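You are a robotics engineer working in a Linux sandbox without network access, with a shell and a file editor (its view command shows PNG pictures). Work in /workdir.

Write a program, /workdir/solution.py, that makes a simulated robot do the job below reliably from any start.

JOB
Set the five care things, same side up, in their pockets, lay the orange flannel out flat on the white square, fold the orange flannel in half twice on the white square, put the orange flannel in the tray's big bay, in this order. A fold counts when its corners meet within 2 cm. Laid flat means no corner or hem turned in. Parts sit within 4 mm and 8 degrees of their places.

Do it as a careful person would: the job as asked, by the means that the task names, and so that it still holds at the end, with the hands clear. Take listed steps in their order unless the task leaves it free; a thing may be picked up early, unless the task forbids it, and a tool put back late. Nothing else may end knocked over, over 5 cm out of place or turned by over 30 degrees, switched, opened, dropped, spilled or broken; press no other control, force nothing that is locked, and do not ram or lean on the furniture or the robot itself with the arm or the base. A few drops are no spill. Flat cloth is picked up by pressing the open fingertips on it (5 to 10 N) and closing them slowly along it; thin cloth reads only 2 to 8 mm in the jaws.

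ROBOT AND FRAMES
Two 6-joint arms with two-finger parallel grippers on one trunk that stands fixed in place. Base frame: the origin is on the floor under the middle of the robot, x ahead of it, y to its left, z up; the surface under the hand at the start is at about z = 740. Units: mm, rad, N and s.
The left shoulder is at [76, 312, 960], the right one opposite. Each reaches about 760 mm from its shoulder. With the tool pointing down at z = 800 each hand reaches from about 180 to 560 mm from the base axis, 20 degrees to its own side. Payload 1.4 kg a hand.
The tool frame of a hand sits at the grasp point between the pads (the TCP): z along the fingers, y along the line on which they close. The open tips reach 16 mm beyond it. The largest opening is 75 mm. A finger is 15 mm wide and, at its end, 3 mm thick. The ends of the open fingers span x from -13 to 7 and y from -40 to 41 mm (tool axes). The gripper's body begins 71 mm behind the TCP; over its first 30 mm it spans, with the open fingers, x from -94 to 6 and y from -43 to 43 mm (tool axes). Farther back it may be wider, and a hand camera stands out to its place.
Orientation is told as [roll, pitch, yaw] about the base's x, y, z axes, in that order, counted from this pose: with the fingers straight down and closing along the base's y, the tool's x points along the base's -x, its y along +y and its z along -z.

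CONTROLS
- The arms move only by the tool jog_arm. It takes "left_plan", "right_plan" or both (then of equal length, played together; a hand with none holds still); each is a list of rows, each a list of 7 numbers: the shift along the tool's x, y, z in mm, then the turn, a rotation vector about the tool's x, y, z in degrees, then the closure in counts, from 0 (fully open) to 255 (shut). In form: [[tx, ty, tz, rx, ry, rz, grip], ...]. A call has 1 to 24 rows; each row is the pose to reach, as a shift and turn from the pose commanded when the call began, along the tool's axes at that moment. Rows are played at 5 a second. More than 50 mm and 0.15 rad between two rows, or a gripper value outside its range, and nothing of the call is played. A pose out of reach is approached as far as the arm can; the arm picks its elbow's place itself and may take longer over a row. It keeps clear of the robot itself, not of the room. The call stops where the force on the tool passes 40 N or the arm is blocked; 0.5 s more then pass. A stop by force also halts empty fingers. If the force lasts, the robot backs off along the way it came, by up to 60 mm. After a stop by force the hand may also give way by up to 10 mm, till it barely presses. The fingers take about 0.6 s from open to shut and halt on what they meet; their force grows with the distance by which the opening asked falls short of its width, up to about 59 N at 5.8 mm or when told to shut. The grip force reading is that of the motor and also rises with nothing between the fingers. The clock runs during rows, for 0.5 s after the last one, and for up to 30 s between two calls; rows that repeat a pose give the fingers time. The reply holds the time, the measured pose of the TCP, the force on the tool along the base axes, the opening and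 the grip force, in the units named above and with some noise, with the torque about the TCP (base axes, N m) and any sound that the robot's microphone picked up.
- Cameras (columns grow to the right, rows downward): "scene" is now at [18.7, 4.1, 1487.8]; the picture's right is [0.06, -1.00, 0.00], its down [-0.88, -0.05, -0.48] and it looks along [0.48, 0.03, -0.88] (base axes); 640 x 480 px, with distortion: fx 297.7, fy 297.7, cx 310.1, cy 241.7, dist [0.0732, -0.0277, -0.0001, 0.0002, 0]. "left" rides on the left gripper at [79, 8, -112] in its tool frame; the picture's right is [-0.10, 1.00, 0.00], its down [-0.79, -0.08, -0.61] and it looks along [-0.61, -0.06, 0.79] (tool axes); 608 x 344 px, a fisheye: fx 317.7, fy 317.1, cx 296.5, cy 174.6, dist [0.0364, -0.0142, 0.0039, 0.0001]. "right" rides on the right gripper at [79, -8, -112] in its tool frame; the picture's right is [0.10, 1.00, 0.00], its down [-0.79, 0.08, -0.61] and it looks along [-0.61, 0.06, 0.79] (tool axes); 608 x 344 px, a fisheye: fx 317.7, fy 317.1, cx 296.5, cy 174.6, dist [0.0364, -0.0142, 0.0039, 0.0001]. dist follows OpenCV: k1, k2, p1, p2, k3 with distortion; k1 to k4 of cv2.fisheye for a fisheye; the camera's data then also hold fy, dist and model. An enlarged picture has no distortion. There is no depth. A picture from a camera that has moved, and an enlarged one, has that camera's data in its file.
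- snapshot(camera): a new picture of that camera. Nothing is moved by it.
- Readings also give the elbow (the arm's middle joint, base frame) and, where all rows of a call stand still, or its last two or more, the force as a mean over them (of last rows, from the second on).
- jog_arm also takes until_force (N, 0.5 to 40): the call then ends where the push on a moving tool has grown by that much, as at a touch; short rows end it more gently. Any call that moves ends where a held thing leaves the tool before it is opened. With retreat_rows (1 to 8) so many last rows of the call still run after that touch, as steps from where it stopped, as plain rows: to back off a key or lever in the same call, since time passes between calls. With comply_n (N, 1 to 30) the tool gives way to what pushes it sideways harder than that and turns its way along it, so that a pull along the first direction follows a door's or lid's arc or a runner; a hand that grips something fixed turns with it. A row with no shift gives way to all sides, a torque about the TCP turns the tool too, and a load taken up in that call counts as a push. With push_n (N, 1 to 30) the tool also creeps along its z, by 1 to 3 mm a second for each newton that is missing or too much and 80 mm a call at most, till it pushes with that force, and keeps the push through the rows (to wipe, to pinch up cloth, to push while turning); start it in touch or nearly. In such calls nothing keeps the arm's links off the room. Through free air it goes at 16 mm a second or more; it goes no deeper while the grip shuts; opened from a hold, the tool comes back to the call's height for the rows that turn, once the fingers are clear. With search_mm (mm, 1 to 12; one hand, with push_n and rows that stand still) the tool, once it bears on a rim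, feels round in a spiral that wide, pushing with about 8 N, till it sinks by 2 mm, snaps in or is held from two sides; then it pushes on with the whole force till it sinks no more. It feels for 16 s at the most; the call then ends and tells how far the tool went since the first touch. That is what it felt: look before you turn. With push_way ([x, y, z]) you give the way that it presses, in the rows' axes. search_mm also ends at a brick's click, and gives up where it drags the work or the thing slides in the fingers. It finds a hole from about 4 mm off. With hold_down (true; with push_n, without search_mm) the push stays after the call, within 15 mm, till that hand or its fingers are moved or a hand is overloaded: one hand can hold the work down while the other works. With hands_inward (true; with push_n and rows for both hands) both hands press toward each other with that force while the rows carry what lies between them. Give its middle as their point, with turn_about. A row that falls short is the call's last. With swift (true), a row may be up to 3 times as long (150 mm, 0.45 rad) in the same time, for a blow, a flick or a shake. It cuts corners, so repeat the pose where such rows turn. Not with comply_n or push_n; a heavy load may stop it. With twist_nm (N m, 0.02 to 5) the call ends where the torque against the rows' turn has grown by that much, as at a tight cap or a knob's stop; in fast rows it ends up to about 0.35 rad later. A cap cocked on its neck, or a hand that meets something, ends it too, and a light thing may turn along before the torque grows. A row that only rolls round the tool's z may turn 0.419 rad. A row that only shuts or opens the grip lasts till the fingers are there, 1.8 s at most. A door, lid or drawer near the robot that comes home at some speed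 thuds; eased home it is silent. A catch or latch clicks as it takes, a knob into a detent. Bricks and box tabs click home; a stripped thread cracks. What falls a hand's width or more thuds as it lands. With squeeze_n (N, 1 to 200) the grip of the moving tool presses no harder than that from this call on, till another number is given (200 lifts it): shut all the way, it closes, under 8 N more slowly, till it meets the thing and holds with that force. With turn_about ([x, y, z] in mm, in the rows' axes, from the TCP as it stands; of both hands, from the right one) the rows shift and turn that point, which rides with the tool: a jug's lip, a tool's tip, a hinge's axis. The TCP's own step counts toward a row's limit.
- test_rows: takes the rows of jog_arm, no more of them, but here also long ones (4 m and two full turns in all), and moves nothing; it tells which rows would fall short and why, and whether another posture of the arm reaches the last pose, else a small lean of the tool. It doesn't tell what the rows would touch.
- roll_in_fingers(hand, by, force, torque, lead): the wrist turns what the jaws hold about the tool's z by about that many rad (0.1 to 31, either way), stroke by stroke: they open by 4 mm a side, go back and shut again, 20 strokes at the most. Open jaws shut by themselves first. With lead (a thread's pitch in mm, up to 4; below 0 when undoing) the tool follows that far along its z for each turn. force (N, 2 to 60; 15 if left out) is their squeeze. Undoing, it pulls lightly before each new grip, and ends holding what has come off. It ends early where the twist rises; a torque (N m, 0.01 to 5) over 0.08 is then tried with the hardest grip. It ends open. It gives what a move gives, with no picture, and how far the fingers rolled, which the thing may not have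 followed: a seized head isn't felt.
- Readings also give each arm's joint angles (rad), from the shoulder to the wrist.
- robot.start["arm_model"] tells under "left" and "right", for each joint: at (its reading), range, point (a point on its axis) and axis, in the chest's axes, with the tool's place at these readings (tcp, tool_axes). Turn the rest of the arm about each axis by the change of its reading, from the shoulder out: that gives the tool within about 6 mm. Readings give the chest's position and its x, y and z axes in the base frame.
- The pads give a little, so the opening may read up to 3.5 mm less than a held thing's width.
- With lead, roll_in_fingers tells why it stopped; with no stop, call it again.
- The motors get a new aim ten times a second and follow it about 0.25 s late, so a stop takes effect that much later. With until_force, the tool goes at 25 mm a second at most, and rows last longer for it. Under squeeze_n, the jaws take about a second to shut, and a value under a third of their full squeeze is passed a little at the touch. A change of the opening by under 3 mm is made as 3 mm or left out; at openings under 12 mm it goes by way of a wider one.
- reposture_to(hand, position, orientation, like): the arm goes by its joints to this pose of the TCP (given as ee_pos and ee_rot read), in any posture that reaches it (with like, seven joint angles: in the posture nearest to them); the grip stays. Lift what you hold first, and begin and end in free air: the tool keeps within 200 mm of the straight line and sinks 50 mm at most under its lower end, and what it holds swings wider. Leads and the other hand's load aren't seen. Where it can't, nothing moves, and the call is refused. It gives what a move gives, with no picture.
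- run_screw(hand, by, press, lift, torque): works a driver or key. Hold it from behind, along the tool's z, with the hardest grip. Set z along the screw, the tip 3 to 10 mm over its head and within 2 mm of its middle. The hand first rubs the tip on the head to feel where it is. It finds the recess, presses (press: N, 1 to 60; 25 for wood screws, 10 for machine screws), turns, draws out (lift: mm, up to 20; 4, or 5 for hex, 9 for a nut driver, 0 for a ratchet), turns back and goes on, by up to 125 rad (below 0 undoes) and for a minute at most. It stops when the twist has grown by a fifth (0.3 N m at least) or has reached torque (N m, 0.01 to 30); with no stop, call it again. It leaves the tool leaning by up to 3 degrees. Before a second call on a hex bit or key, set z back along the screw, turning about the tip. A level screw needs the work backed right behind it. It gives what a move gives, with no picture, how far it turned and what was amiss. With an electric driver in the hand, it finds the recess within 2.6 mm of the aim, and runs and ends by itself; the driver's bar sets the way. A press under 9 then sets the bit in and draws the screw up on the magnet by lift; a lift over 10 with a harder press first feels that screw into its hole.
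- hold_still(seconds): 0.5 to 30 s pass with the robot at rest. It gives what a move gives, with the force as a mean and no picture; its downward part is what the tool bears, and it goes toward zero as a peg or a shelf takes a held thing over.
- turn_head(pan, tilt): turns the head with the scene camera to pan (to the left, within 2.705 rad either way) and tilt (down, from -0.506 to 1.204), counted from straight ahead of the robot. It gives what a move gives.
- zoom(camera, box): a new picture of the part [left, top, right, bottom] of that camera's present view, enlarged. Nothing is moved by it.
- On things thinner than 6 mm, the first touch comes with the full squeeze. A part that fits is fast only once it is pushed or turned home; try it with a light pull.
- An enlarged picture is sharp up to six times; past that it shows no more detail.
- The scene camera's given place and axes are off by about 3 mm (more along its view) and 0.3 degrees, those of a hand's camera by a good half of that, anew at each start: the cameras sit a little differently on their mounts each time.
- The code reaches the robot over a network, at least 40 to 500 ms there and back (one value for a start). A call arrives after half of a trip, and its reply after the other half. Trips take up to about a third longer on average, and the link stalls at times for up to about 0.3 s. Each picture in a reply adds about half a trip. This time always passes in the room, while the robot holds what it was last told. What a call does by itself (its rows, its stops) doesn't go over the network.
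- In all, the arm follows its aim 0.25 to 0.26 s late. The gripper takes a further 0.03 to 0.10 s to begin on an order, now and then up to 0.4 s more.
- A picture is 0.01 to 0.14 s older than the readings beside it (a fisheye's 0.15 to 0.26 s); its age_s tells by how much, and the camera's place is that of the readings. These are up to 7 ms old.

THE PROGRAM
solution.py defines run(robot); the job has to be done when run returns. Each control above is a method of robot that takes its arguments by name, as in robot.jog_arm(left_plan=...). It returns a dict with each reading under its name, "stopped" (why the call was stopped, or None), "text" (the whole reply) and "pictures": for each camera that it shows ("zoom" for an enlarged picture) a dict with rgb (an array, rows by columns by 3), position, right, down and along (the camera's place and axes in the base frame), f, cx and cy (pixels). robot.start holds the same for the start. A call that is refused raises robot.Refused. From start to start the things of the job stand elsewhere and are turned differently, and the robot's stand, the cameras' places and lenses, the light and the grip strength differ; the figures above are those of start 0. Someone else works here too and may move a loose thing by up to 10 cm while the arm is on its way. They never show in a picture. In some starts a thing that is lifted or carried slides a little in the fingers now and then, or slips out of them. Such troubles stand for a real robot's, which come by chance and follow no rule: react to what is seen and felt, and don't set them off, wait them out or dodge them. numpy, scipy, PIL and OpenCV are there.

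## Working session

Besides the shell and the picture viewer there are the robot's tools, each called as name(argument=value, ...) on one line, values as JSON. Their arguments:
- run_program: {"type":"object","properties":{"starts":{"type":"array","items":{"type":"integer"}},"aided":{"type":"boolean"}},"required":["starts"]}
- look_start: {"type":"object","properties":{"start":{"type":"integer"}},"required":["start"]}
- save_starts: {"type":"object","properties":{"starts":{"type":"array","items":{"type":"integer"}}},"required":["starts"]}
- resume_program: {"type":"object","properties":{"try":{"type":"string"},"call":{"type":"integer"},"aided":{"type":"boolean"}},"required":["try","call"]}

Start 0 reads:
time_s: 0.0
left_ee_pos: [252.6, 470.6, 957.9]
left_ee_rot: [0.003, 0.002, 0.009]
left_contact_force: [0.7, -0.3, 0.0]
left_ft_torque: [0.0, 0.03, -0.02]
left_opening: 75.0
left_grasp_force: 0.1
left_joint angles: [-0.625, 0.079, 0.0, 1.831, 1.23, 1.574, -0.616]
left_elbow: [93.1, 323.8, 1223.0]
right_ee_pos: [268.2, -452.0, 958.2]
right_ee_rot: [-0.003, 0.009, -0.011]
right_contact_force: [1.0, -0.1, 0.1]
right_ft_torque: [0.01, 0.02, -0.01]
right_opening: 75.0
right_grasp_force: 0.1
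right_joint angles: [-0.539, 0.094, 0.0, 1.815, 1.237, 1.578, -0.529]
right_elbow: [98.0, -322.9, 1223.1]
chest position: [-0.1, 0.2, 959.9]
chest axes: [[1.0, -0.0004, 0.0], [0.0004, 1.0, 0.0], [0.0, 0.0, 1.0]]
head pan, tilt: [0.063, 1.073]
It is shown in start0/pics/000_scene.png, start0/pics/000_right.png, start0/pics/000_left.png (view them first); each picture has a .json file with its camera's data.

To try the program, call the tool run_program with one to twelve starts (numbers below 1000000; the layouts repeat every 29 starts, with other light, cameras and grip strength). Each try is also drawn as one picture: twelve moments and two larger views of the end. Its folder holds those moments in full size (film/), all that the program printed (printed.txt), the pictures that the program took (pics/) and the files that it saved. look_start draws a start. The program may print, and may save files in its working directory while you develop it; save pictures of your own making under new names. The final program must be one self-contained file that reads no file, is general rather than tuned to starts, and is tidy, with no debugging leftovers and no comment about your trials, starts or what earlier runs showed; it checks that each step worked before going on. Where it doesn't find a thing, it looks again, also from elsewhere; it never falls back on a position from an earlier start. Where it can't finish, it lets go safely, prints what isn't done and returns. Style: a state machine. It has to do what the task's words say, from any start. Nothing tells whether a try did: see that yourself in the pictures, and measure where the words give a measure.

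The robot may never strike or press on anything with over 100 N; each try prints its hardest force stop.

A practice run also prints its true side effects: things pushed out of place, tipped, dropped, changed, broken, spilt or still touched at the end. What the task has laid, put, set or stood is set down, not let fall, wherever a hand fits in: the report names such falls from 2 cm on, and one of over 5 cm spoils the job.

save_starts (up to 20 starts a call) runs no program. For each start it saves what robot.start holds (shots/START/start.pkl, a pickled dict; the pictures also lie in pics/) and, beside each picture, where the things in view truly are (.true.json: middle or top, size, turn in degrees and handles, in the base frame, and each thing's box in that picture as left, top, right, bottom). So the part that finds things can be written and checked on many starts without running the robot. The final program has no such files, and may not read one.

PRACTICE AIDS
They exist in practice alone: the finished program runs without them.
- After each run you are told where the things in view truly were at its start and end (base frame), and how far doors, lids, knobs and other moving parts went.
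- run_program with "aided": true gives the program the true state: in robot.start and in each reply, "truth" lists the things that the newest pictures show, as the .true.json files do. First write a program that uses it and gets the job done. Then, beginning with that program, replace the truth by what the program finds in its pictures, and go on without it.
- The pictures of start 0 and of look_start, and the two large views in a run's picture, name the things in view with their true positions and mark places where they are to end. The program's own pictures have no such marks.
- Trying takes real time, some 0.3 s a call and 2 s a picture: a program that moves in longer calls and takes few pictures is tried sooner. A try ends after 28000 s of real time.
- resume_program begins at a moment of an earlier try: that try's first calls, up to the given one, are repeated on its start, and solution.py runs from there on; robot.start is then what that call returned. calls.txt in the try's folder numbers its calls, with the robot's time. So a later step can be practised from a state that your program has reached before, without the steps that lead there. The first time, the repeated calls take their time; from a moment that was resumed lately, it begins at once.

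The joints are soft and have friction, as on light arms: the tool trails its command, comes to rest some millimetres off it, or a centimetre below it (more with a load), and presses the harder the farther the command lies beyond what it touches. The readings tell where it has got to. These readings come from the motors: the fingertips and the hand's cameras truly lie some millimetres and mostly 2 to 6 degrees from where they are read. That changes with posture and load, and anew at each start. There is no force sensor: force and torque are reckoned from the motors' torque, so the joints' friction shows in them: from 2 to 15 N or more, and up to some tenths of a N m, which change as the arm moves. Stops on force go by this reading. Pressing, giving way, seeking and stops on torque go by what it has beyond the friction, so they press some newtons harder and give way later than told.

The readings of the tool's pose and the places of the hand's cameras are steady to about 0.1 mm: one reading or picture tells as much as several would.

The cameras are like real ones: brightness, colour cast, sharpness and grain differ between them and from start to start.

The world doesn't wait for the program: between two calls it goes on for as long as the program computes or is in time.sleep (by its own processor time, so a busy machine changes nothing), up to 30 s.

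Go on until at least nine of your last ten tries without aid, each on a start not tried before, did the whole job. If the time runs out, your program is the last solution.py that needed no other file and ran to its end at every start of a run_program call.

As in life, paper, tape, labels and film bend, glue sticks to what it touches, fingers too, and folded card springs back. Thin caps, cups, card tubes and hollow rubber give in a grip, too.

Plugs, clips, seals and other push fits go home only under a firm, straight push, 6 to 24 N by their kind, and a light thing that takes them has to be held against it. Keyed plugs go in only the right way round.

```bash
cd /workdir; ls -laR . | head -50; cat start0/pics/*.json; nproc; free -g; python3 -c "import cv2, scipy, numpy; print(cv2.__version__, scipy.__version__, numpy.__version__)"
```

```text
.:
total 16
drwxr-xr-x  4 agent agent 4096 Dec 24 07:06 .
drwxr-xr-x 22 root  root  4096 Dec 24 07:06 ..
drwxr-xr-x  2 agent agent 4096 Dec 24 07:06 pics
drwxr-xr-x  3 agent agent 4096 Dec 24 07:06 start0

./pics:
total 8
drwxr-xr-x 2 agent agent 4096 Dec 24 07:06 .
drwxr-xr-x 4 agent agent 4096 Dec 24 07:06 ..

./start0:
total 12
drwxr-xr-x 3 agent agent 4096 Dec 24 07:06 .
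drwxr-xr-x 4 agent agent 4096 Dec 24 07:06 ..
drwxr-xr-x 2 agent agent 4096 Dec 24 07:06 pics

./start0/pics:
total 972
drwxr-xr-x 2 agent agent   4096 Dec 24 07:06 .
drwxr-xr-x 3 agent agent   4096 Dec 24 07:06 ..
-rw-r--r-- 1 agent agent    272 Jan  1  1970 000_left.json
-rw-r--r-- 1 agent agent 247986 Jan  1  1970 000_left.png
-rw-r--r-- 1 agent agent    272 Jan  1  1970 000_right.json
-rw-r--r-- 1 agent agent 270128 Jan  1  1970 000_right.png
-rw-r--r-- 1 agent agent    272 Jan  1  1970 000_scene.json
-rw-r--r-- 1 agent agent 453695 Jan  1  1970 000_scene.png
{"position": [174.0, 477.4, 1070.8], "right": [0.0903, 0.9959, 0.0033], "down": [0.7882, -0.0735, 0.611], "along": [0.6088, -0.0525, -0.7916], "f": 317.7, "cx": 296.5, "cy": 174.6, "fy": 317.1, "dist": [0.0364, -0.0142, 0.0039, 0.0001], "model": "fisheye", "age_s": 0.163}{"position": [190.5, -458.6, 1071.5], "right": [-0.0858, 0.9963, -0.0032], "down": [0.7923, 0.0702, 0.606], "along": [0.604, 0.0495, -0.7955], "f": 317.7, "cx": 296.5, "cy": 174.6, "fy": 317.1, "dist": [0.0364, -0.0142, 0.0039, 0.0001], "model": "fisheye", "age_s": 0.208}{"position": [18.7, 4.1, 1487.8], "right": [0.0617, -0.9981, 0.0], "down": [-0.8775, -0.0542, -0.4765], "along": [0.4756, 0.0294, -0.8792], "f": 297.7, "cx": 310.1, "cy": 241.7, "fy": 297.7, "dist": [0.0732, -0.0277, -0.0001, 0.0002, 0], "model": "radial", "age_s": 0.068}2
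               total        used        free      shared  buff/cache   available
Mem:               3           0           3           0           0           3
Swap:              0           0           0
4.12.0 1.16.1 2.3.5
```

View /workdir/start0/pics/000_scene.png

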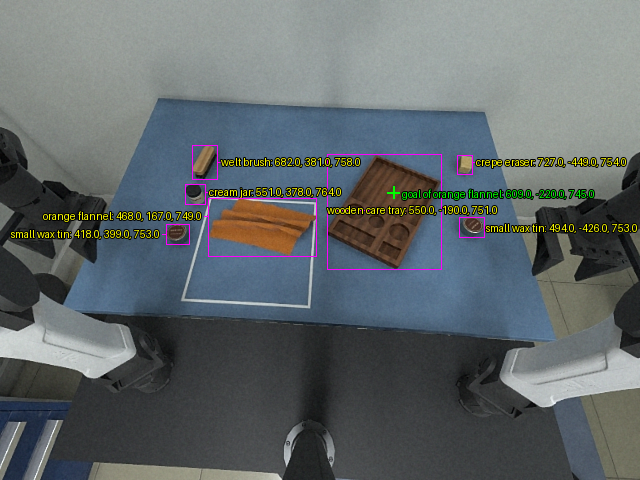

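View /workdir/start0/pics/000_right.png

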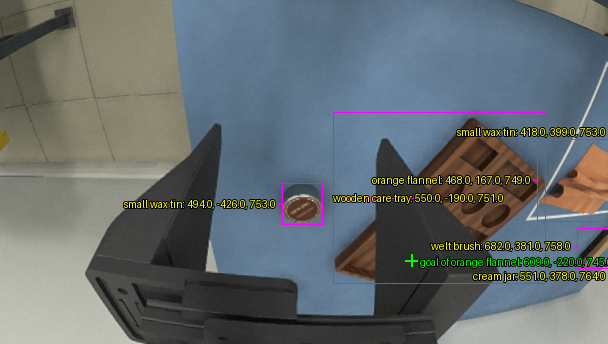

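View /workdir/start0/pics/000_left.png

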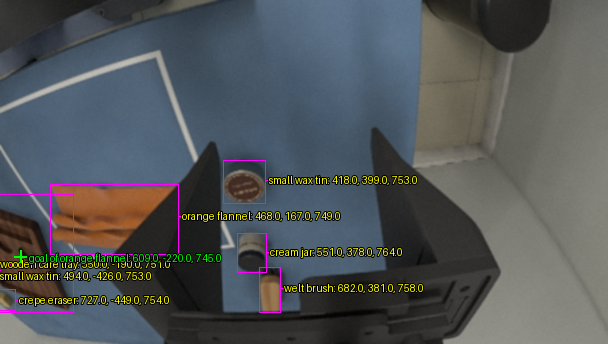

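save_starts(starts=[0,1,2,3,4,5,6,7,8,9,10,11,12,13,14,15,16,17,18,19])

```text
shots/0: start.pkl, pics/000_scene.true.json, pics/000_right.true.json, pics/000_left.true.json
shots/1: start.pkl, pics/000_scene.true.json, pics/000_right.true.json, pics/000_left.true.json
shots/2: start.pkl, pics/000_scene.true.json, pics/000_right.true.json, pics/000_left.true.json
shots/3: start.pkl, pics/000_scene.true.json, pics/000_right.true.json, pics/000_left.true.json
shots/4: start.pkl, pics/000_scene.true.json, pics/000_right.true.json, pics/000_left.true.json
shots/5: start.pkl, pics/000_scene.true.json, pics/000_right.true.json, pics/000_left.true.json
shots/6: start.pkl, pics/000_scene.true.json, pics/000_right.true.json, pics/000_left.true.json
shots/7: start.pkl, pics/000_scene.true.json, pics/000_right.true.json, pics/000_left.true.json
shots/8: start.pkl, pics/000_scene.true.json, pics/000_right.true.json, pics/000_left.true.json
shots/9: start.pkl, pics/000_scene.true.json, pics/000_right.true.json, pics/000_left.true.json
shots/10: start.pkl, pics/000_scene.true.json, pics/000_right.true.json, pics/000_left.true.json
shots/11: start.pkl, pics/000_scene.true.json, pics/000_right.true.json, pics/000_left.true.json
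shots/12: start.pkl, pics/000_scene.true.json, pics/000_right.true.json, pics/000_left.true.json
shots/13: start.pkl, pics/000_scene.true.json, pics/000_right.true.json, pics/000_left.true.json
shots/14: start.pkl, pics/000_scene.true.json, pics/000_right.true.json, pics/000_left.true.json
shots/15: start.pkl, pics/000_scene.true.json, pics/000_right.true.json, pics/000_left.true.json
shots/16: start.pkl, pics/000_scene.true.json, pics/000_right.true.json, pics/000_left.true.json
shots/17: start.pkl, pics/000_scene.true.json, pics/000_right.true.json, pics/000_left.true.json
shots/18: start.pkl, pics/000_scene.true.json, pics/000_right.true.json, pics/000_left.true.json
shots/19: start.pkl, pics/000_scene.true.json, pics/000_right.true.json, pics/000_left.true.json
```

```bash
cd /workdir; ls -R shots/0; cat shots/0/pics/000_scene.true.json; python3 -c "
import pickle
d=pickle.load(open('shots/0/start.pkl','rb'))
for k,v in d.items():
    if k=='pictures':
        for c,p in v.items(): print(c,{a:(b.shape if a=='rgb' else b) for a,b in p.items()})
    else: print(repr(k),repr(v))
"
```

```text
shots/0:
pics
start.pkl

shots/0/pics:
000_left.json
000_left.png
000_left.true.json
000_right.json
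000_right.png
000_right.true.json
000_scene.json
000_scene.png
000_scene.true.json
{"time_s": 0.0, "things": [{"name": "wooden care tray", "centre": [550.0, -190.0, 751.0], "size": [332.0, 220.0, 22.0], "yaw": 153.0, "tilt": 0, "foot_top_z": [740.0, 762.0], "box": [327, 154, 441, 269]}, {"name": "small wax tin", "centre": [418.0, 399.0, 753.0], "size": [54.0, 54.0, 26.0], "yaw": -83.0, "tilt": 0, "foot_top_z": [740.0, 766.0], "box": [166, 224, 189, 244]}, {"name": "crepe eraser", "centre": [727.0, -449.0, 754.0], "size": [34.0, 50.0, 28.0], "yaw": 77.0, "tilt": 0, "foot_top_z": [740.0, 768.0], "box": [457, 155, 472, 174]}, {"name": "small wax tin", "centre": [494.0, -426.0, 753.0], "size": [54.0, 54.0, 26.0], "yaw": 133.0, "tilt": 0, "foot_top_z": [740.0, 766.0], "box": [459, 217, 484, 237]}, {"name": "cream jar", "centre": [551.0, 378.0, 764.0], "size": [43.0, 43.0, 48.0], "yaw": -99.0, "tilt": 0, "foot_top_z": [740.0, 788.0], "box": [185, 184, 205, 204]}, {"name": "welt brush", "centre": [682.0, 381.0, 758.0], "size": [36.0, 112.0, 37.0], "yaw": 80.0, "tilt": 0, "foot_top_z": [740.0, 777.0], "box": [192, 145, 217, 179]}, {"name": "orange flannel", "centre": [468.0, 167.0, 749.0], "corners": [[512.0, 12.0, 743.0], [565.0, 255.0, 741.0], [421.0, 317.0, 741.0], [376.0, 80.0, 741.0]], "top_z": 772.0, "own_corners": [[376.0, 80.0, 741.0], [512.0, 12.0, 743.0], [565.0, 255.0, 741.0], [421.0, 317.0, 741.0]], "lies_open": 0.57, "box": [208, 198, 316, 256]}, {"name": "white square", "top": [397.0, 180.0, 740.0], "size": [340.0, 340.0], "yaw": -90.0}, {"name": "tray's big bay", "top": [609.0, -220.0, 745.0], "size": [182.0, 202.0], "yaw": 153.0}]}'stopped' None
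'text' 'time_s: 0.0\nleft_ee_pos: [252.6, 470.6, 957.9]\nleft_ee_rot: [0.003, 0.002, 0.009]\nleft_contact_force: [0.7, -0.3, 0.0]\nleft_ft_torque: [0.0, 0.03, -0.02]\nleft_opening: 75.0\nleft_grasp_force: 0.1\nleft_joint angles: [-0.625, 0.079, 0.0, 1.831, 1.23, 1.574, -0.616]\nleft_elbow: [93.1, 323.8, 1223.0]\nright_ee_pos: [268.2, -452.0, 958.2]\nright_ee_rot: [-0.003, 0.009, -0.011]\nright_contact_force: [1.0, -0.1, 0.1]\nright_ft_torque: [0.01, 0.02, -0.01]\nright_opening: 75.0\nright_grasp_force: 0.1\nright_joint angles: [-0.539, 0.094, 0.0, 1.815, 1.237, 1.578, -0.529]\nright_elbow: [98.0, -322.9, 1223.1]\nchest position: [-0.1, 0.2, 959.9]\nchest axes: [[1.0, -0.0004, 0.0], [0.0004, 1.0, 0.0], [0.0, 0.0, 1.0]]\nhead pan, tilt: [0.063, 1.073]'
'time_s' 0.0
'left_ee_pos' [252.6, 470.6, 957.9]
'left_ee_rot' [0.003, 0.002, 0.009]
'left_contact_force' [0.7, -0.3, 0.0]
'left_ft_torque' [0.0, 0.03, -0.02]
'left_opening' 75.0
'left_grasp_force' 0.1
'left_joint angles' [-0.625, 0.079, 0.0, 1.831, 1.23, 1.574, -0.616]
'left_elbow' [93.1, 323.8, 1223.0]
'right_ee_pos' [268.2, -452.0, 958.2]
'right_ee_rot' [-0.003, 0.009, -0.011]
'right_contact_force' [1.0, -0.1, 0.1]
'right_ft_torque' [0.01, 0.02, -0.01]
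'right_opening' 75.0
'right_grasp_force' 0.1
'right_joint angles' [-0.539, 0.094, 0.0, 1.815, 1.237, 1.578, -0.529]
'right_elbow' [98.0, -322.9, 1223.1]
'chest position' [-0.1, 0.2, 959.9]
'chest axes' [[1.0, -0.0004, 0.0], [0.0004, 1.0, 0.0], [0.0, 0.0, 1.0]]
'head pan, tilt' [0.063, 1.073]
scene {'position': array([  18.7,    4.1, 1487.8]), 'right': array([ 0.0617, -0.9981,  0.    ]), 'down': array([-0.8775, -0.0542, -0.4765]), 'along': array([ 0.4756,  0.0294, -0.8792]), 'f': 297.7, 'cx': 310.1, 'cy': 241.7, 'fy': 297.7, 'dist': array([ 0.0732, -0.0277, -0.0001,  0.0002,  0.    ]), 'model': 'radial', 'age_s': 0.068, 'rgb': (480, 640, 3)}
right {'position': array([ 190.5, -458.6, 1071.5]), 'right': array([-0.0858,  0.9963, -0.0032]), 'down': array([0.7923, 0.0702, 0.606 ]), 'along': array([ 0.604 ,  0.0495, -0.7955]), 'f': 317.7, 'cx': 296.5, 'cy': 174.6, 'fy': 317.1, 'dist': array([ 0.0364, -0.0142,  0.0039,  0.0001]), 'model': 'fisheye', 'age_s': 0.208, 'rgb': (344, 608, 3)}
left {'position': array([ 174. ,  477.4, 1070.8]), 'right': array([0.0903, 0.9959, 0.0033]), 'down': array([ 0.7882, -0.0735,  0.611 ]), 'along': array([ 0.6088, -0.0525, -0.7916]), 'f': 317.7, 'cx': 296.5, 'cy': 174.6, 'fy': 317.1, 'dist': array([ 0.0364, -0.0142,  0.0039,  0.0001]), 'model': 'fisheye', 'age_s': 0.163, 'rgb': (344, 608, 3)}
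'arm_model' {'left': {'at': [-0.62483, 0.07889, 0.0, 1.8312, 1.23133, 1.57481, -0.61628], 'range': [[-2.58309, 3.01942], [-1.53589, 2.05949], [0.0, 0.0], [0.03491, 3.05433], [-1.53589, 1.53589], [0.03491, 3.10669], [-2.05949, 2.05949]], 'point': [[60.0, 300.0, -40.9], [76.2, 311.7, 0.0], [76.2, 311.7, 0.0], [93.1, 323.9, 263.2], [296.7, 470.7, 238.2], [328.7, 493.8, 164.2], [296.6, 470.8, 128.9]], 'axis': [[0.0, 0.0, -1.0], [-0.585, 0.811, 0.0], [0.0, 0.0, 0.0], [-0.585, 0.811, 0.0], [-0.585, 0.811, 0.0], [0.811, 0.585, 0.0002], [0.0022, -0.0034, 1.0]], 'slides': [False, False, False, False, False, False, False], 'tcp': [252.3, 470.9, -2.0], 'tool_axes': [[-1.0, -0.0087, 0.0022], [-0.0087, 1.0, 0.0034], [-0.0022, 0.0034, -1.0]]}, 'right': {'at': [-0.53913, 0.09477, 0.0, 1.81444, 1.23761, 1.57848, -0.52866], 'range': [[-2.58309, 3.01942], [-1.53589, 2.05949], [0.0, 0.0], [0.03491, 3.05433], [-1.53589, 1.53589], [0.03491, 3.10669], [-2.05949, 2.05949]], 'point': [[60.0, -300.0, -40.9], [77.2, -310.2, 0.0], [77.2, -310.2, 0.0], [98.6, -323.1, 262.8], [314.0, -451.9, 238.1], [347.6, -472.0, 163.9], [313.4, -451.9, 128.8]], 'axis': [[0.0, 0.0, 1.0], [0.5134, 0.8581, 0.0], [0.0, 0.0, 0.0], [0.5134, 0.8581, 0.0], [0.5134, 0.8581, 0.0], [-0.8581, 0.5134, 0.0052], [-0.0084, -0.0039, -1.0]], 'slides': [False, False, False, False, False, False, False], 'tcp': [268.3, -451.9, -1.8], 'tool_axes': [[-0.9999, 0.0105, 0.0084], [0.0105, 0.9999, -0.0039], [-0.0084, -0.0039, -1.0]]}}
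```

save_starts(starts=[20,21,22,23,24,25,26,27,28])

```text
shots/20: start.pkl, pics/000_scene.true.json, pics/000_right.true.json, pics/000_left.true.json
shots/21: start.pkl, pics/000_scene.true.json, pics/000_right.true.json, pics/000_left.true.json
shots/22: start.pkl, pics/000_scene.true.json, pics/000_right.true.json, pics/000_left.true.json
shots/23: start.pkl, pics/000_scene.true.json, pics/000_right.true.json, pics/000_left.true.json
shots/24: start.pkl, pics/000_scene.true.json, pics/000_right.true.json, pics/000_left.true.json
shots/25: start.pkl, pics/000_scene.true.json, pics/000_right.true.json, pics/000_left.true.json
shots/26: start.pkl, pics/000_scene.true.json, pics/000_right.true.json, pics/000_left.true.json
shots/27: start.pkl, pics/000_scene.true.json, pics/000_right.true.json, pics/000_left.true.json
shots/28: start.pkl, pics/000_scene.true.json, pics/000_right.true.json, pics/000_left.true.json
```

```bash
cd /workdir; mkdir -p v; python3 -c "
import pickle,json,cv2,numpy as np
ims=[]
for s in range(29):
    d=pickle.load(open(f'shots/{s}/start.pkl','rb'))
    im=d['pictures']['scene']['rgb'][60:360,80:560].copy()
    cv2.putText(im,str(s),(5,20),0,0.7,(255,0,0),2)
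    ims.append(im)
    t=json.load(open(f'shots/{s}/pics/000_scene.true.json'))
    print(s, d['pictures']['scene']['position'], d['head pan, tilt'], d['chest position'])
    for th in t['things']:
        print('   ',th['name'],th.get('centre',th.get('top')),th.get('size'),th.get('yaw'),th.get('own_corners',''),th.get('lies_open',''),th.get('top_z',''))
ims.append(ims[0]*0);ims.append(ims[0]*0);ims.append(ims[0]*0);ims+= [ims[0]*0]*4
for k in range(3):
    g=np.vstack([np.hstack(ims[k*12+r*3:k*12+r*3+3]) for r in range(4)])
    cv2.imwrite(f'v/all{k}.png',g[...,::-1])
"
```

```text
0 [  18.7    4.1 1487.8] [0.063, 1.073] [-0.1, 0.2, 959.9]
    wooden care tray [550.0, -190.0, 751.0] [332.0, 220.0, 22.0] 153.0   
    small wax tin [418.0, 399.0, 753.0] [54.0, 54.0, 26.0] -83.0   
    crepe eraser [727.0, -449.0, 754.0] [34.0, 50.0, 28.0] 77.0   
    small wax tin [494.0, -426.0, 753.0] [54.0, 54.0, 26.0] 133.0   
    cream jar [551.0, 378.0, 764.0] [43.0, 43.0, 48.0] -99.0   
    welt brush [682.0, 381.0, 758.0] [36.0, 112.0, 37.0] 80.0   
    orange flannel [468.0, 167.0, 749.0] None None [[376.0, 80.0, 741.0], [512.0, 12.0, 743.0], [565.0, 255.0, 741.0], [421.0, 317.0, 741.0]] 0.57 772.0
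    white square [397.0, 180.0, 740.0] [340.0, 340.0] -90.0   
    tray's big bay [609.0, -220.0, 745.0] [182.0, 202.0] 153.0   
1 [  17.3    6.8 1486.6] [0.106, 1.093] [-0.1, -0.1, 960.2]
    wooden care tray [632.0, -210.0, 751.0] [332.0, 220.0, 22.0] 157.0   
    small wax tin [622.0, 489.0, 753.0] [54.0, 54.0, 26.0] -150.0   
    crepe eraser [477.0, -447.0, 754.0] [34.0, 50.0, 28.0] 107.0   
    small wax tin [361.0, -400.0, 753.0] [54.0, 54.0, 26.0] -92.0   
    cream jar [515.0, 380.0, 764.0] [43.0, 43.0, 48.0] 145.0   
    welt brush [243.0, 404.0, 758.0] [36.0, 112.0, 37.0] 146.0   
    orange flannel [514.0, 163.0, 749.0] None None [[415.0, 82.0, 741.0], [548.0, 6.0, 743.0], [615.0, 245.0, 741.0], [476.0, 316.0, 741.0]] 0.57 772.0
    white square [347.0, 130.0, 740.0] [340.0, 340.0] -90.0   
    tray's big bay [693.0, -236.0, 745.0] [182.0, 202.0] 157.0   
2 [  10.7    5.5 1480.9] [0.096, 1.187] [0.0, -0.0, 960.1]
    wooden care tray [579.0, -243.0, 751.0] [332.0, 220.0, 22.0] 110.0   
    small wax tin [482.0, 351.0, 753.0] [54.0, 54.0, 26.0] 23.0   
    crepe eraser [350.0, -88.0, 754.0] [34.0, 50.0, 28.0] -168.0   
    small wax tin [490.0, -526.0, 753.0] [54.0, 54.0, 26.0] 27.0   
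    cream jar [654.0, 282.0, 764.0] [43.0, 43.0, 48.0] -33.0   
    welt brush [346.0, 466.0, 758.0] [36.0, 112.0, 37.0] 165.0   
    orange flannel [505.0, 167.0, 749.0] None None [[409.0, 83.0, 741.0], [543.0, 11.0, 743.0], [603.0, 251.0, 741.0], [464.0, 319.0, 741.0]] 0.57 772.0
    white square [347.0, 130.0, 740.0] [340.0, 340.0] -90.0   
    tray's big bay [602.0, -305.0, 745.0] [182.0, 202.0] 110.0   
3 [   9.7   -4.2 1480.1] [-0.077, 1.201] [-0.0, -0.1, 959.9]
    wooden care tray [393.0, -189.0, 751.0] [332.0, 220.0, 22.0] 90.0   
    small wax tin [714.0, 284.0, 753.0] [54.0, 54.0, 26.0] 76.0   
    crepe eraser [557.0, -420.0, 754.0] [34.0, 50.0, 28.0] 129.0   
    small wax tin [250.0, -471.0, 753.0] [54.0, 54.0, 26.0] -49.0   
    cream jar [355.0, 362.0, 764.0] [43.0, 43.0, 48.0] -156.0   
    welt brush [430.0, 504.0, 758.0] [36.0, 112.0, 37.0] 4.0   
    orange flannel [491.0, 185.0, 749.0] None None [[398.0, 99.0, 741.0], [533.0, 30.0, 743.0], [588.0, 272.0, 741.0], [446.0, 336.0, 741.0]] 0.57 772.0
    white square [347.0, 180.0, 740.0] [340.0, 340.0] -90.0   
    tray's big bay [393.0, -255.0, 745.0] [182.0, 202.0] 90.0   
4 [1.6700e+01 1.3000e+00 1.4857e+03] [0.021, 1.107] [-0.1, -0.1, 959.9]
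    wooden care tray [354.0, -139.0, 751.0] [332.0, 220.0, 22.0] 3.0   
    small wax tin [333.0, 392.0, 753.0] [54.0, 54.0, 26.0] 168.0   
    crepe eraser [528.0, -440.0, 754.0] [34.0, 50.0, 28.0] -10.0   
    small wax tin [594.0, -219.0, 753.0] [54.0, 54.0, 26.0] 47.0   
    cream jar [470.0, 468.0, 764.0] [43.0, 43.0, 48.0] 61.0   
    welt brush [637.0, 397.0, 758.0] [36.0, 112.0, 37.0] 140.0   
    orange flannel [491.0, 135.0, 749.0] None None [[398.0, 49.0, 741.0], [533.0, -20.0, 743.0], [588.0, 222.0, 741.0], [446.0, 286.0, 741.0]] 0.57 772.0
    white square [347.0, 130.0, 740.0] [340.0, 340.0] -90.0   
    tray's big bay [288.0, -142.0, 745.0] [182.0, 202.0] 3.0   
5 [  24.7   -4.9 1494.2] [-0.068, 0.981] [0.1, 0.3, 959.8]
    wooden care tray [527.0, -213.0, 751.0] [332.0, 220.0, 22.0] 77.0   
    small wax tin [626.0, 361.0, 753.0] [54.0, 54.0, 26.0] -142.0   
    crepe eraser [456.0, -462.0, 754.0] [34.0, 50.0, 28.0] 61.0   
    small wax tin [321.0, -480.0, 753.0] [54.0, 54.0, 26.0] 174.0   
    cream jar [358.0, 399.0, 764.0] [43.0, 43.0, 48.0] -65.0   
    welt brush [445.0, 363.0, 758.0] [36.0, 112.0, 37.0] -9.0   
    orange flannel [583.0, 128.0, 749.0] None None [[488.0, 43.0, 741.0], [625.0, -27.0, 743.0], [680.0, 214.0, 741.0], [538.0, 279.0, 741.0]] 0.57 772.0
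    white square [397.0, 130.0, 740.0] [340.0, 340.0] -90.0   
    tray's big bay [512.0, -278.0, 745.0] [182.0, 202.0] 77.0   
6 [1.7800e+01 6.0000e-01 1.4868e+03] [0.01, 1.089] [0.0, -0.0, 960.0]
    wooden care tray [347.0, -151.0, 751.0] [332.0, 220.0, 22.0] 83.0   
    small wax tin [298.0, 447.0, 753.0] [54.0, 54.0, 26.0] -70.0   
    crepe eraser [304.0, -412.0, 754.0] [34.0, 50.0, 28.0] 3.0   
    small wax tin [663.0, -275.0, 753.0] [54.0, 54.0, 26.0] 16.0   
    cream jar [620.0, 274.0, 764.0] [43.0, 43.0, 48.0] -89.0   
    welt brush [548.0, 495.0, 758.0] [36.0, 112.0, 37.0] -154.0   
    orange flannel [491.0, 185.0, 749.0] None None [[398.0, 99.0, 741.0], [533.0, 30.0, 743.0], [588.0, 272.0, 741.0], [446.0, 336.0, 741.0]] 0.57 772.0
    white square [347.0, 180.0, 740.0] [340.0, 340.0] -90.0   
    tray's big bay [339.0, -217.0, 745.0] [182.0, 202.0] 83.0   
7 [  19.5    5.4 1488.6] [0.082, 1.063] [-0.1, 0.0, 959.9]
    wooden care tray [425.0, -212.0, 751.0] [332.0, 220.0, 22.0] 88.0   
    small wax tin [415.0, 315.0, 753.0] [54.0, 54.0, 26.0] 136.0   
    crepe eraser [466.0, -430.0, 754.0] [34.0, 50.0, 28.0] 151.0   
    small wax tin [615.0, -171.0, 753.0] [54.0, 54.0, 26.0] -17.0   
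    cream jar [647.0, 378.0, 764.0] [43.0, 43.0, 48.0] -6.0   
    welt brush [440.0, 446.0, 758.0] [36.0, 112.0, 37.0] 92.0   
    orange flannel [541.0, 135.0, 749.0] None None [[448.0, 49.0, 741.0], [583.0, -20.0, 743.0], [638.0, 222.0, 741.0], [496.0, 286.0, 741.0]] 0.57 772.0
    white square [397.0, 130.0, 740.0] [340.0, 340.0] -90.0   
    tray's big bay [423.0, -278.0, 745.0] [182.0, 202.0] 88.0   
8 [ 1.580e+01 -4.000e-01  1.485e+03] [-0.007, 1.119] [0.1, 0.1, 960.1]
    wooden care tray [505.0, -206.0, 751.0] [332.0, 220.0, 22.0] 168.0   
    small wax tin [583.0, 397.0, 753.0] [54.0, 54.0, 26.0] 116.0   
    crepe eraser [529.0, -412.0, 754.0] [34.0, 50.0, 28.0] -75.0   
    small wax tin [338.0, -497.0, 753.0] [54.0, 54.0, 26.0] 34.0   
    cream jar [456.0, 401.0, 764.0] [43.0, 43.0, 48.0] -63.0   
    welt brush [264.0, 368.0, 758.0] [36.0, 112.0, 37.0] -24.0   
    orange flannel [491.0, 135.0, 749.0] None None [[398.0, 49.0, 741.0], [533.0, -20.0, 743.0], [588.0, 222.0, 741.0], [446.0, 286.0, 741.0]] 0.57 772.0
    white square [347.0, 130.0, 740.0] [340.0, 340.0] -90.0   
    tray's big bay [570.0, -219.0, 745.0] [182.0, 202.0] 168.0   
9 [  15.7    4.8 1484.9] [0.077, 1.119] [-0.0, 0.2, 960.1]
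    wooden care tray [401.0, -173.0, 751.0] [332.0, 220.0, 22.0] -176.0   
    small wax tin [232.0, 373.0, 753.0] [54.0, 54.0, 26.0] -95.0   
    crepe eraser [428.0, -472.0, 754.0] [34.0, 50.0, 28.0] 159.0   
    small wax tin [695.0, -241.0, 753.0] [54.0, 54.0, 26.0] -35.0   
    cream jar [305.0, 494.0, 764.0] [43.0, 43.0, 48.0] -153.0   
    welt brush [493.0, 462.0, 758.0] [36.0, 112.0, 37.0] 127.0   
    orange flannel [491.0, 185.0, 749.0] None None [[398.0, 99.0, 741.0], [533.0, 30.0, 743.0], [588.0, 272.0, 741.0], [446.0, 336.0, 741.0]] 0.57 772.0
    white square [347.0, 180.0, 740.0] [340.0, 340.0] -90.0   
    tray's big bay [467.0, -169.0, 745.0] [182.0, 202.0] -176.0   
10 [  21.5   -4.4 1490.5] [-0.065, 1.033] [-0.0, -0.1, 960.0]
    wooden care tray [470.0, -234.0, 751.0] [332.0, 220.0, 22.0] -2.0   
    small wax tin [578.0, 304.0, 753.0] [54.0, 54.0, 26.0] 6.0   
    crepe eraser [598.0, -394.0, 754.0] [34.0, 50.0, 28.0] 88.0   
    small wax tin [396.0, -542.0, 753.0] [54.0, 54.0, 26.0] 74.0   
    cream jar [652.0, 352.0, 764.0] [43.0, 43.0, 48.0] -18.0   
    welt brush [452.0, 435.0, 758.0] [36.0, 112.0, 37.0] -118.0   
    orange flannel [541.0, 135.0, 749.0] None None [[448.0, 49.0, 741.0], [583.0, -20.0, 743.0], [638.0, 222.0, 741.0], [496.0, 286.0, 741.0]] 0.57 772.0
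    white square [397.0, 130.0, 740.0] [340.0, 340.0] -90.0   
    tray's big bay [404.0, -232.0, 745.0] [182.0, 202.0] -2.0   
11 [  20.     2.8 1489.1] [0.042, 1.054] [-0.1, -0.1, 960.1]
    wooden care tray [527.0, -175.0, 751.0] [332.0, 220.0, 22.0] 115.0   
    small wax tin [450.0, 448.0, 753.0] [54.0, 54.0, 26.0] 32.0   
    crepe eraser [648.0, -500.0, 754.0] [34.0, 50.0, 28.0] 138.0   
    small wax tin [442.0, -459.0, 753.0] [54.0, 54.0, 26.0] -85.0   
    cream jar [594.0, 415.0, 764.0] [43.0, 43.0, 48.0] 154.0   
    welt brush [327.0, 408.0, 758.0] [36.0, 112.0, 37.0] 170.0   
    orange flannel [421.0, 213.0, 749.0] None None [[330.0, 124.0, 741.0], [468.0, 59.0, 743.0], [515.0, 303.0, 741.0], [370.0, 362.0, 741.0]] 0.57 772.0
    white square [347.0, 180.0, 740.0] [340.0, 340.0] -90.0   
    tray's big bay [554.0, -235.0, 745.0] [182.0, 202.0] 115.0   
12 [  15.6    7.1 1485.1] [0.115, 1.115] [0.1, -0.2, 960.0]
    wooden care tray [518.0, -250.0, 751.0] [332.0, 220.0, 22.0] 177.0   
    small wax tin [393.0, 280.0, 753.0] [54.0, 54.0, 26.0] 63.0   
    crepe eraser [471.0, -457.0, 754.0] [34.0, 50.0, 28.0] 101.0   
    small wax tin [542.0, -612.0, 753.0] [54.0, 54.0, 26.0] -161.0   
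    cream jar [553.0, 346.0, 764.0] [43.0, 43.0, 48.0] -87.0   
    welt brush [436.0, 405.0, 758.0] [36.0, 112.0, 37.0] -51.0   
    orange flannel [541.0, 85.0, 749.0] None None [[448.0, -1.0, 741.0], [583.0, -70.0, 743.0], [638.0, 172.0, 741.0], [496.0, 236.0, 741.0]] 0.57 772.0
    white square [397.0, 80.0, 740.0] [340.0, 340.0] -90.0   
    tray's big bay [584.0, -253.0, 745.0] [182.0, 202.0] 177.0   
13 [  20.8    4.1 1489.7] [0.063, 1.044] [-0.0, 0.0, 960.1]
    wooden care tray [493.0, -165.0, 751.0] [332.0, 220.0, 22.0] -156.0   
    small wax tin [672.0, 387.0, 753.0] [54.0, 54.0, 26.0] 102.0   
    crepe eraser [744.0, -374.0, 754.0] [34.0, 50.0, 28.0] 64.0   
    small wax tin [438.0, -421.0, 753.0] [54.0, 54.0, 26.0] -173.0   
    cream jar [372.0, 411.0, 764.0] [43.0, 43.0, 48.0] 15.0   
    welt brush [428.0, 522.0, 758.0] [36.0, 112.0, 37.0] -73.0   
    orange flannel [541.0, 185.0, 749.0] None None [[448.0, 99.0, 741.0], [583.0, 30.0, 743.0], [638.0, 272.0, 741.0], [496.0, 336.0, 741.0]] 0.57 772.0
    white square [397.0, 180.0, 740.0] [340.0, 340.0] -90.0   
    tray's big bay [554.0, -138.0, 745.0] [182.0, 202.0] -156.0   
14 [2.2400e+01 1.0000e+00 1.4914e+03] [0.016, 1.019] [-0.1, 0.0, 960.1]
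    wooden care tray [465.0, -184.0, 751.0] [332.0, 220.0, 22.0] 180.0   
    small wax tin [496.0, 286.0, 753.0] [54.0, 54.0, 26.0] 173.0   
    crepe eraser [540.0, -567.0, 754.0] [34.0, 50.0, 28.0] -115.0   
    small wax tin [405.0, -391.0, 753.0] [54.0, 54.0, 26.0] 5.0   
    cream jar [384.0, 425.0, 764.0] [43.0, 43.0, 48.0] -116.0   
    welt brush [524.0, 384.0, 758.0] [36.0, 112.0, 37.0] 103.0   
    orange flannel [491.0, 85.0, 749.0] None None [[398.0, -1.0, 741.0], [533.0, -70.0, 743.0], [588.0, 172.0, 741.0], [446.0, 236.0, 741.0]] 0.57 772.0
    white square [347.0, 80.0, 740.0] [340.0, 340.0] -90.0   
    tray's big bay [531.0, -184.0, 745.0] [182.0, 202.0] 180.0   
15 [  25.8    5.2 1495.5] [0.072, 0.963] [-0.0, -0.0, 960.0]
    wooden care tray [622.0, -261.0, 751.0] [332.0, 220.0, 22.0] 1.0   
    small wax tin [664.0, 293.0, 753.0] [54.0, 54.0, 26.0] 147.0   
    crepe eraser [370.0, -285.0, 754.0] [34.0, 50.0, 28.0] 175.0   
    small wax tin [589.0, -452.0, 753.0] [54.0, 54.0, 26.0] -141.0   
    cream jar [394.0, 445.0, 764.0] [43.0, 43.0, 48.0] 52.0   
    welt brush [529.0, 436.0, 758.0] [36.0, 112.0, 37.0] -124.0   
    orange flannel [541.0, 135.0, 749.0] None None [[448.0, 49.0, 741.0], [583.0, -20.0, 743.0], [638.0, 222.0, 741.0], [496.0, 286.0, 741.0]] 0.57 772.0
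    white square [397.0, 130.0, 740.0] [340.0, 340.0] -90.0   
    tray's big bay [556.0, -262.0, 745.0] [182.0, 202.0] 1.0   
16 [  20.8   -6.  1489.9] [-0.091, 1.042] [-0.1, 0.0, 960.0]
    wooden care tray [472.0, -304.0, 751.0] [332.0, 220.0, 22.0] 179.0   
    small wax tin [686.0, 302.0, 753.0] [54.0, 54.0, 26.0] 58.0   
    crepe eraser [498.0, -505.0, 754.0] [34.0, 50.0, 28.0] -74.0   
    small wax tin [791.0, -205.0, 753.0] [54.0, 54.0, 26.0] 15.0   
    cream jar [474.0, 386.0, 764.0] [43.0, 43.0, 48.0] -41.0   
    welt brush [599.0, 476.0, 758.0] [36.0, 112.0, 37.0] 63.0   
    orange flannel [550.0, 122.0, 749.0] None None [[471.0, 23.0, 741.0], [616.0, -24.0, 743.0], [632.0, 222.0, 741.0], [481.0, 264.0, 741.0]] 0.56 772.0
    white square [447.0, 130.0, 740.0] [340.0, 340.0] -90.0   
    tray's big bay [538.0, -304.0, 745.0] [182.0, 202.0] 179.0   
17 [  26.4    9.2 1496.6] [0.127, 0.946] [-0.1, -0.1, 960.0]
    wooden care tray [424.0, -185.0, 751.0] [332.0, 220.0, 22.0] 1.0   
    small wax tin [569.0, 519.0, 753.0] [54.0, 54.0, 26.0] 93.0   
    crepe eraser [463.0, -356.0, 754.0] [34.0, 50.0, 28.0] 160.0   
    small wax tin [346.0, -372.0, 753.0] [54.0, 54.0, 26.0] 64.0   
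    cream jar [575.0, 368.0, 764.0] [43.0, 43.0, 48.0] 15.0   
    welt brush [380.0, 365.0, 758.0] [36.0, 112.0, 37.0] 3.0   
    orange flannel [520.0, 157.0, 749.0] None None [[427.0, 71.0, 741.0], [563.0, 2.0, 743.0], [618.0, 243.0, 741.0], [475.0, 308.0, 741.0]] 0.57 772.0
    white square [397.0, 180.0, 740.0] [340.0, 340.0] -90.0   
    tray's big bay [358.0, -186.0, 745.0] [182.0, 202.0] 1.0   
18 [1.8300e+01 1.0000e+00 1.4872e+03] [0.014, 1.082] [0.0, 0.0, 959.9]
    wooden care tray [617.0, -166.0, 751.0] [332.0, 220.0, 22.0] -157.0   
    small wax tin [549.0, 497.0, 753.0] [54.0, 54.0, 26.0] 89.0   
    crepe eraser [310.0, -133.0, 754.0] [34.0, 50.0, 28.0] 103.0   
    small wax tin [380.0, -422.0, 753.0] [54.0, 54.0, 26.0] -29.0   
    cream jar [531.0, 377.0, 764.0] [43.0, 43.0, 48.0] 112.0   
    welt brush [397.0, 518.0, 758.0] [36.0, 112.0, 37.0] 170.0   
    orange flannel [469.0, 167.0, 749.0] None None [[372.0, 86.0, 741.0], [504.0, 10.0, 743.0], [571.0, 249.0, 741.0], [432.0, 320.0, 741.0]] 0.57 772.0
    white square [347.0, 180.0, 740.0] [340.0, 340.0] -90.0   
    tray's big bay [678.0, -140.0, 745.0] [182.0, 202.0] -157.0   
19 [ 1.8500e+01 -1.0000e+00  1.4875e+03] [-0.016, 1.079] [0.1, -0.0, 960.0]
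    wooden care tray [458.0, -107.0, 751.0] [332.0, 220.0, 22.0] 173.0   
    small wax tin [571.0, 559.0, 753.0] [54.0, 54.0, 26.0] 170.0   
    crepe eraser [468.0, -336.0, 754.0] [34.0, 50.0, 28.0] 92.0   
    small wax tin [406.0, -428.0, 753.0] [54.0, 54.0, 26.0] -24.0   
    cream jar [623.0, 393.0, 764.0] [43.0, 43.0, 48.0] -155.0   
    welt brush [371.0, 363.0, 758.0] [36.0, 112.0, 37.0] 146.0   
    orange flannel [502.0, 209.0, 749.0] None None [[412.0, 119.0, 741.0], [550.0, 56.0, 743.0], [595.0, 300.0, 741.0], [449.0, 358.0, 741.0]] 0.57 772.0
    white square [397.0, 180.0, 740.0] [340.0, 340.0] -90.0   
    tray's big bay [523.0, -115.0, 745.0] [182.0, 202.0] 173.0   
20 [  20.6   -6.7 1489.8] [-0.099, 1.042] [-0.1, 0.1, 960.0]
    wooden care tray [580.0, -205.0, 751.0] [332.0, 220.0, 22.0] -94.0   
    small wax tin [635.0, 321.0, 753.0] [54.0, 54.0, 26.0] -126.0   
    crepe eraser [411.0, -199.0, 754.0] [34.0, 50.0, 28.0] 59.0   
    small wax tin [351.0, -519.0, 753.0] [54.0, 54.0, 26.0] -99.0   
    cream jar [526.0, 343.0, 764.0] [43.0, 43.0, 48.0] -121.0   
    welt brush [322.0, 322.0, 758.0] [36.0, 112.0, 37.0] 142.0   
    orange flannel [470.0, 141.0, 749.0] None None [[373.0, 59.0, 741.0], [504.0, -16.0, 743.0], [572.0, 223.0, 741.0], [432.0, 294.0, 741.0]] 0.57 772.0
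    white square [347.0, 130.0, 740.0] [340.0, 340.0] -90.0   
    tray's big bay [584.0, -139.0, 745.0] [182.0, 202.0] -94.0   
21 [  17.2   -5.4 1486.5] [-0.086, 1.094] [-0.3, 0.0, 960.0]
    wooden care tray [577.0, -174.0, 751.0] [332.0, 220.0, 22.0] 11.0   
    small wax tin [626.0, 493.0, 753.0] [54.0, 54.0, 26.0] -65.0   
    crepe eraser [405.0, -410.0, 754.0] [34.0, 50.0, 28.0] 149.0   
    small wax tin [304.0, -421.0, 753.0] [54.0, 54.0, 26.0] 168.0   
    cream jar [570.0, 336.0, 764.0] [43.0, 43.0, 48.0] 120.0   
    welt brush [399.0, 365.0, 758.0] [36.0, 112.0, 37.0] -139.0   
    orange flannel [491.0, 135.0, 749.0] None None [[398.0, 49.0, 741.0], [533.0, -20.0, 743.0], [588.0, 222.0, 741.0], [446.0, 286.0, 741.0]] 0.57 772.0
    white square [347.0, 130.0, 740.0] [340.0, 340.0] -90.0   
    tray's big bay [512.0, -187.0, 745.0] [182.0, 202.0] 11.0   
22 [  18.7    2.8 1487.8] [0.044, 1.075] [-0.2, 0.0, 959.9]
    wooden care tray [670.0, -215.0, 751.0] [332.0, 220.0, 22.0] -146.0   
    small wax tin [404.0, 314.0, 753.0] [54.0, 54.0, 26.0] -70.0   
    crepe eraser [493.0, -552.0, 754.0] [34.0, 50.0, 28.0] 146.0   
    small wax tin [305.0, -264.0, 753.0] [54.0, 54.0, 26.0] 45.0   
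    cream jar [257.0, 312.0, 764.0] [43.0, 43.0, 48.0] -56.0   
    welt brush [380.0, 483.0, 758.0] [36.0, 112.0, 37.0] 28.0   
    orange flannel [536.0, 150.0, 749.0] None None [[455.0, 53.0, 741.0], [600.0, 3.0, 742.0], [621.0, 249.0, 741.0], [471.0, 294.0, 741.0]] 0.58 772.0
    white square [347.0, 130.0, 740.0] [340.0, 340.0] -90.0   
    tray's big bay [725.0, -178.0, 745.0] [182.0, 202.0] -146.0   
23 [1.1400e+01 1.0000e-01 1.4813e+03] [0.002, 1.18] [-0.0, 0.1, 959.9]
    wooden care tray [415.0, -196.0, 751.0] [332.0, 220.0, 22.0] 179.0   
    small wax tin [336.0, 368.0, 753.0] [54.0, 54.0, 26.0] 161.0   
    crepe eraser [580.0, -559.0, 754.0] [34.0, 50.0, 28.0] -166.0   
    small wax tin [702.0, -380.0, 753.0] [54.0, 54.0, 26.0] 12.0   
    cream jar [523.0, 405.0, 764.0] [43.0, 43.0, 48.0] 134.0   
    welt brush [696.0, 422.0, 758.0] [36.0, 112.0, 37.0] -103.0   
    orange flannel [541.0, 135.0, 749.0] None None [[448.0, 49.0, 741.0], [583.0, -20.0, 743.0], [638.0, 222.0, 741.0], [496.0, 286.0, 741.0]] 0.57 772.0
    white square [397.0, 130.0, 740.0] [340.0, 340.0] -90.0   
    tray's big bay [481.0, -196.0, 745.0] [182.0, 202.0] 179.0   
24 [  16.2    1.7 1485.3] [0.028, 1.112] [-0.2, 0.1, 960.0]
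    wooden care tray [540.0, -171.0, 751.0] [332.0, 220.0, 22.0] -33.0   
    small wax tin [487.0, 498.0, 753.0] [54.0, 54.0, 26.0] -98.0   
    crepe eraser [360.0, -453.0, 754.0] [34.0, 50.0, 28.0] 97.0   
    small wax tin [604.0, -457.0, 753.0] [54.0, 54.0, 26.0] 81.0   
    cream jar [365.0, 398.0, 764.0] [43.0, 43.0, 48.0] -35.0   
    welt brush [722.0, 287.0, 758.0] [36.0, 112.0, 37.0] -65.0   
    orange flannel [477.0, 169.0, 749.0] None None [[377.0, 91.0, 741.0], [507.0, 11.0, 743.0], [580.0, 248.0, 741.0], [442.0, 323.0, 741.0]] 0.57 772.0
    white square [347.0, 180.0, 740.0] [340.0, 340.0] -90.0   
    tray's big bay [484.0, -135.0, 745.0] [182.0, 202.0] -33.0   
25 [  14.3   -9.4 1484.3] [-0.154, 1.129] [-0.0, -0.1, 960.1]
    wooden care tray [444.0, -216.0, 751.0] [332.0, 220.0, 22.0] -8.0   
    small wax tin [413.0, 343.0, 753.0] [54.0, 54.0, 26.0] -32.0   
    crepe eraser [432.0, -399.0, 754.0] [34.0, 50.0, 28.0] -62.0   
    small wax tin [366.0, -511.0, 753.0] [54.0, 54.0, 26.0] 172.0   
    cream jar [503.0, 371.0, 764.0] [43.0, 43.0, 48.0] 113.0   
    welt brush [638.0, 272.0, 758.0] [36.0, 112.0, 37.0] 12.0   
    orange flannel [491.0, 135.0, 749.0] None None [[398.0, 49.0, 741.0], [533.0, -20.0, 743.0], [588.0, 222.0, 741.0], [446.0, 286.0, 741.0]] 0.57 772.0
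    white square [347.0, 130.0, 740.0] [340.0, 340.0] -90.0   
    tray's big bay [378.0, -208.0, 745.0] [182.0, 202.0] -8.0   
26 [  22.8    1.7 1491.8] [0.023, 1.014] [-0.2, 0.1, 960.1]
    wooden care tray [490.0, -158.0, 751.0] [332.0, 220.0, 22.0] -4.0   
    small wax tin [461.0, 371.0, 753.0] [54.0, 54.0, 26.0] -7.0   
    crepe eraser [585.0, -507.0, 754.0] [34.0, 50.0, 28.0] 12.0   
    small wax tin [496.0, -417.0, 753.0] [54.0, 54.0, 26.0] 49.0   
    cream jar [363.0, 403.0, 764.0] [43.0, 43.0, 48.0] 45.0   
    welt brush [657.0, 371.0, 758.0] [36.0, 112.0, 37.0] 114.0   
    orange flannel [541.0, 185.0, 749.0] None None [[448.0, 99.0, 741.0], [583.0, 30.0, 743.0], [638.0, 272.0, 741.0], [496.0, 336.0, 741.0]] 0.57 772.0
    white square [397.0, 180.0, 740.0] [340.0, 340.0] -90.0   
    tray's big bay [425.0, -154.0, 745.0] [182.0, 202.0] -4.0   
27 [  17.1   -9.3 1486.9] [-0.145, 1.089] [0.0, 0.2, 960.0]
    wooden care tray [527.0, -218.0, 751.0] [332.0, 220.0, 22.0] -92.0   
    small wax tin [622.0, 516.0, 753.0] [54.0, 54.0, 26.0] 144.0   
    crepe eraser [259.0, -133.0, 754.0] [34.0, 50.0, 28.0] -40.0   
    small wax tin [373.0, -490.0, 753.0] [54.0, 54.0, 26.0] -37.0   
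    cream jar [641.0, 331.0, 764.0] [43.0, 43.0, 48.0] -130.0   
    welt brush [490.0, 375.0, 758.0] [36.0, 112.0, 37.0] 15.0   
    orange flannel [427.0, 135.0, 749.0] None None [[341.0, 43.0, 741.0], [481.0, -16.0, 743.0], [518.0, 228.0, 741.0], [370.0, 282.0, 741.0]] 0.57 772.0
    white square [347.0, 130.0, 740.0] [340.0, 340.0] -90.0   
    tray's big bay [529.0, -152.0, 745.0] [182.0, 202.0] -92.0   
28 [  21.2   -1.8 1490.1] [-0.026, 1.038] [0.1, -0.2, 960.0]
    wooden care tray [672.0, -240.0, 751.0] [332.0, 220.0, 22.0] 169.0   
    small wax tin [417.0, 384.0, 753.0] [54.0, 54.0, 26.0] 74.0   
    crepe eraser [382.0, -487.0, 754.0] [34.0, 50.0, 28.0] 148.0   
    small wax tin [224.0, -191.0, 753.0] [54.0, 54.0, 26.0] -128.0   
    cream jar [511.0, 484.0, 764.0] [43.0, 43.0, 48.0] -9.0   
    welt brush [529.0, 369.0, 758.0] [36.0, 112.0, 37.0] -73.0   
    orange flannel [474.0, 129.0, 749.0] None None [[370.0, 55.0, 741.0], [498.0, -30.0, 743.0], [580.0, 203.0, 741.0], [446.0, 284.0, 741.0]] 0.57 772.0
    white square [347.0, 130.0, 740.0] [340.0, 340.0] -90.0   
    tray's big bay [737.0, -253.0, 745.0] [182.0, 202.0] 169.0   
```

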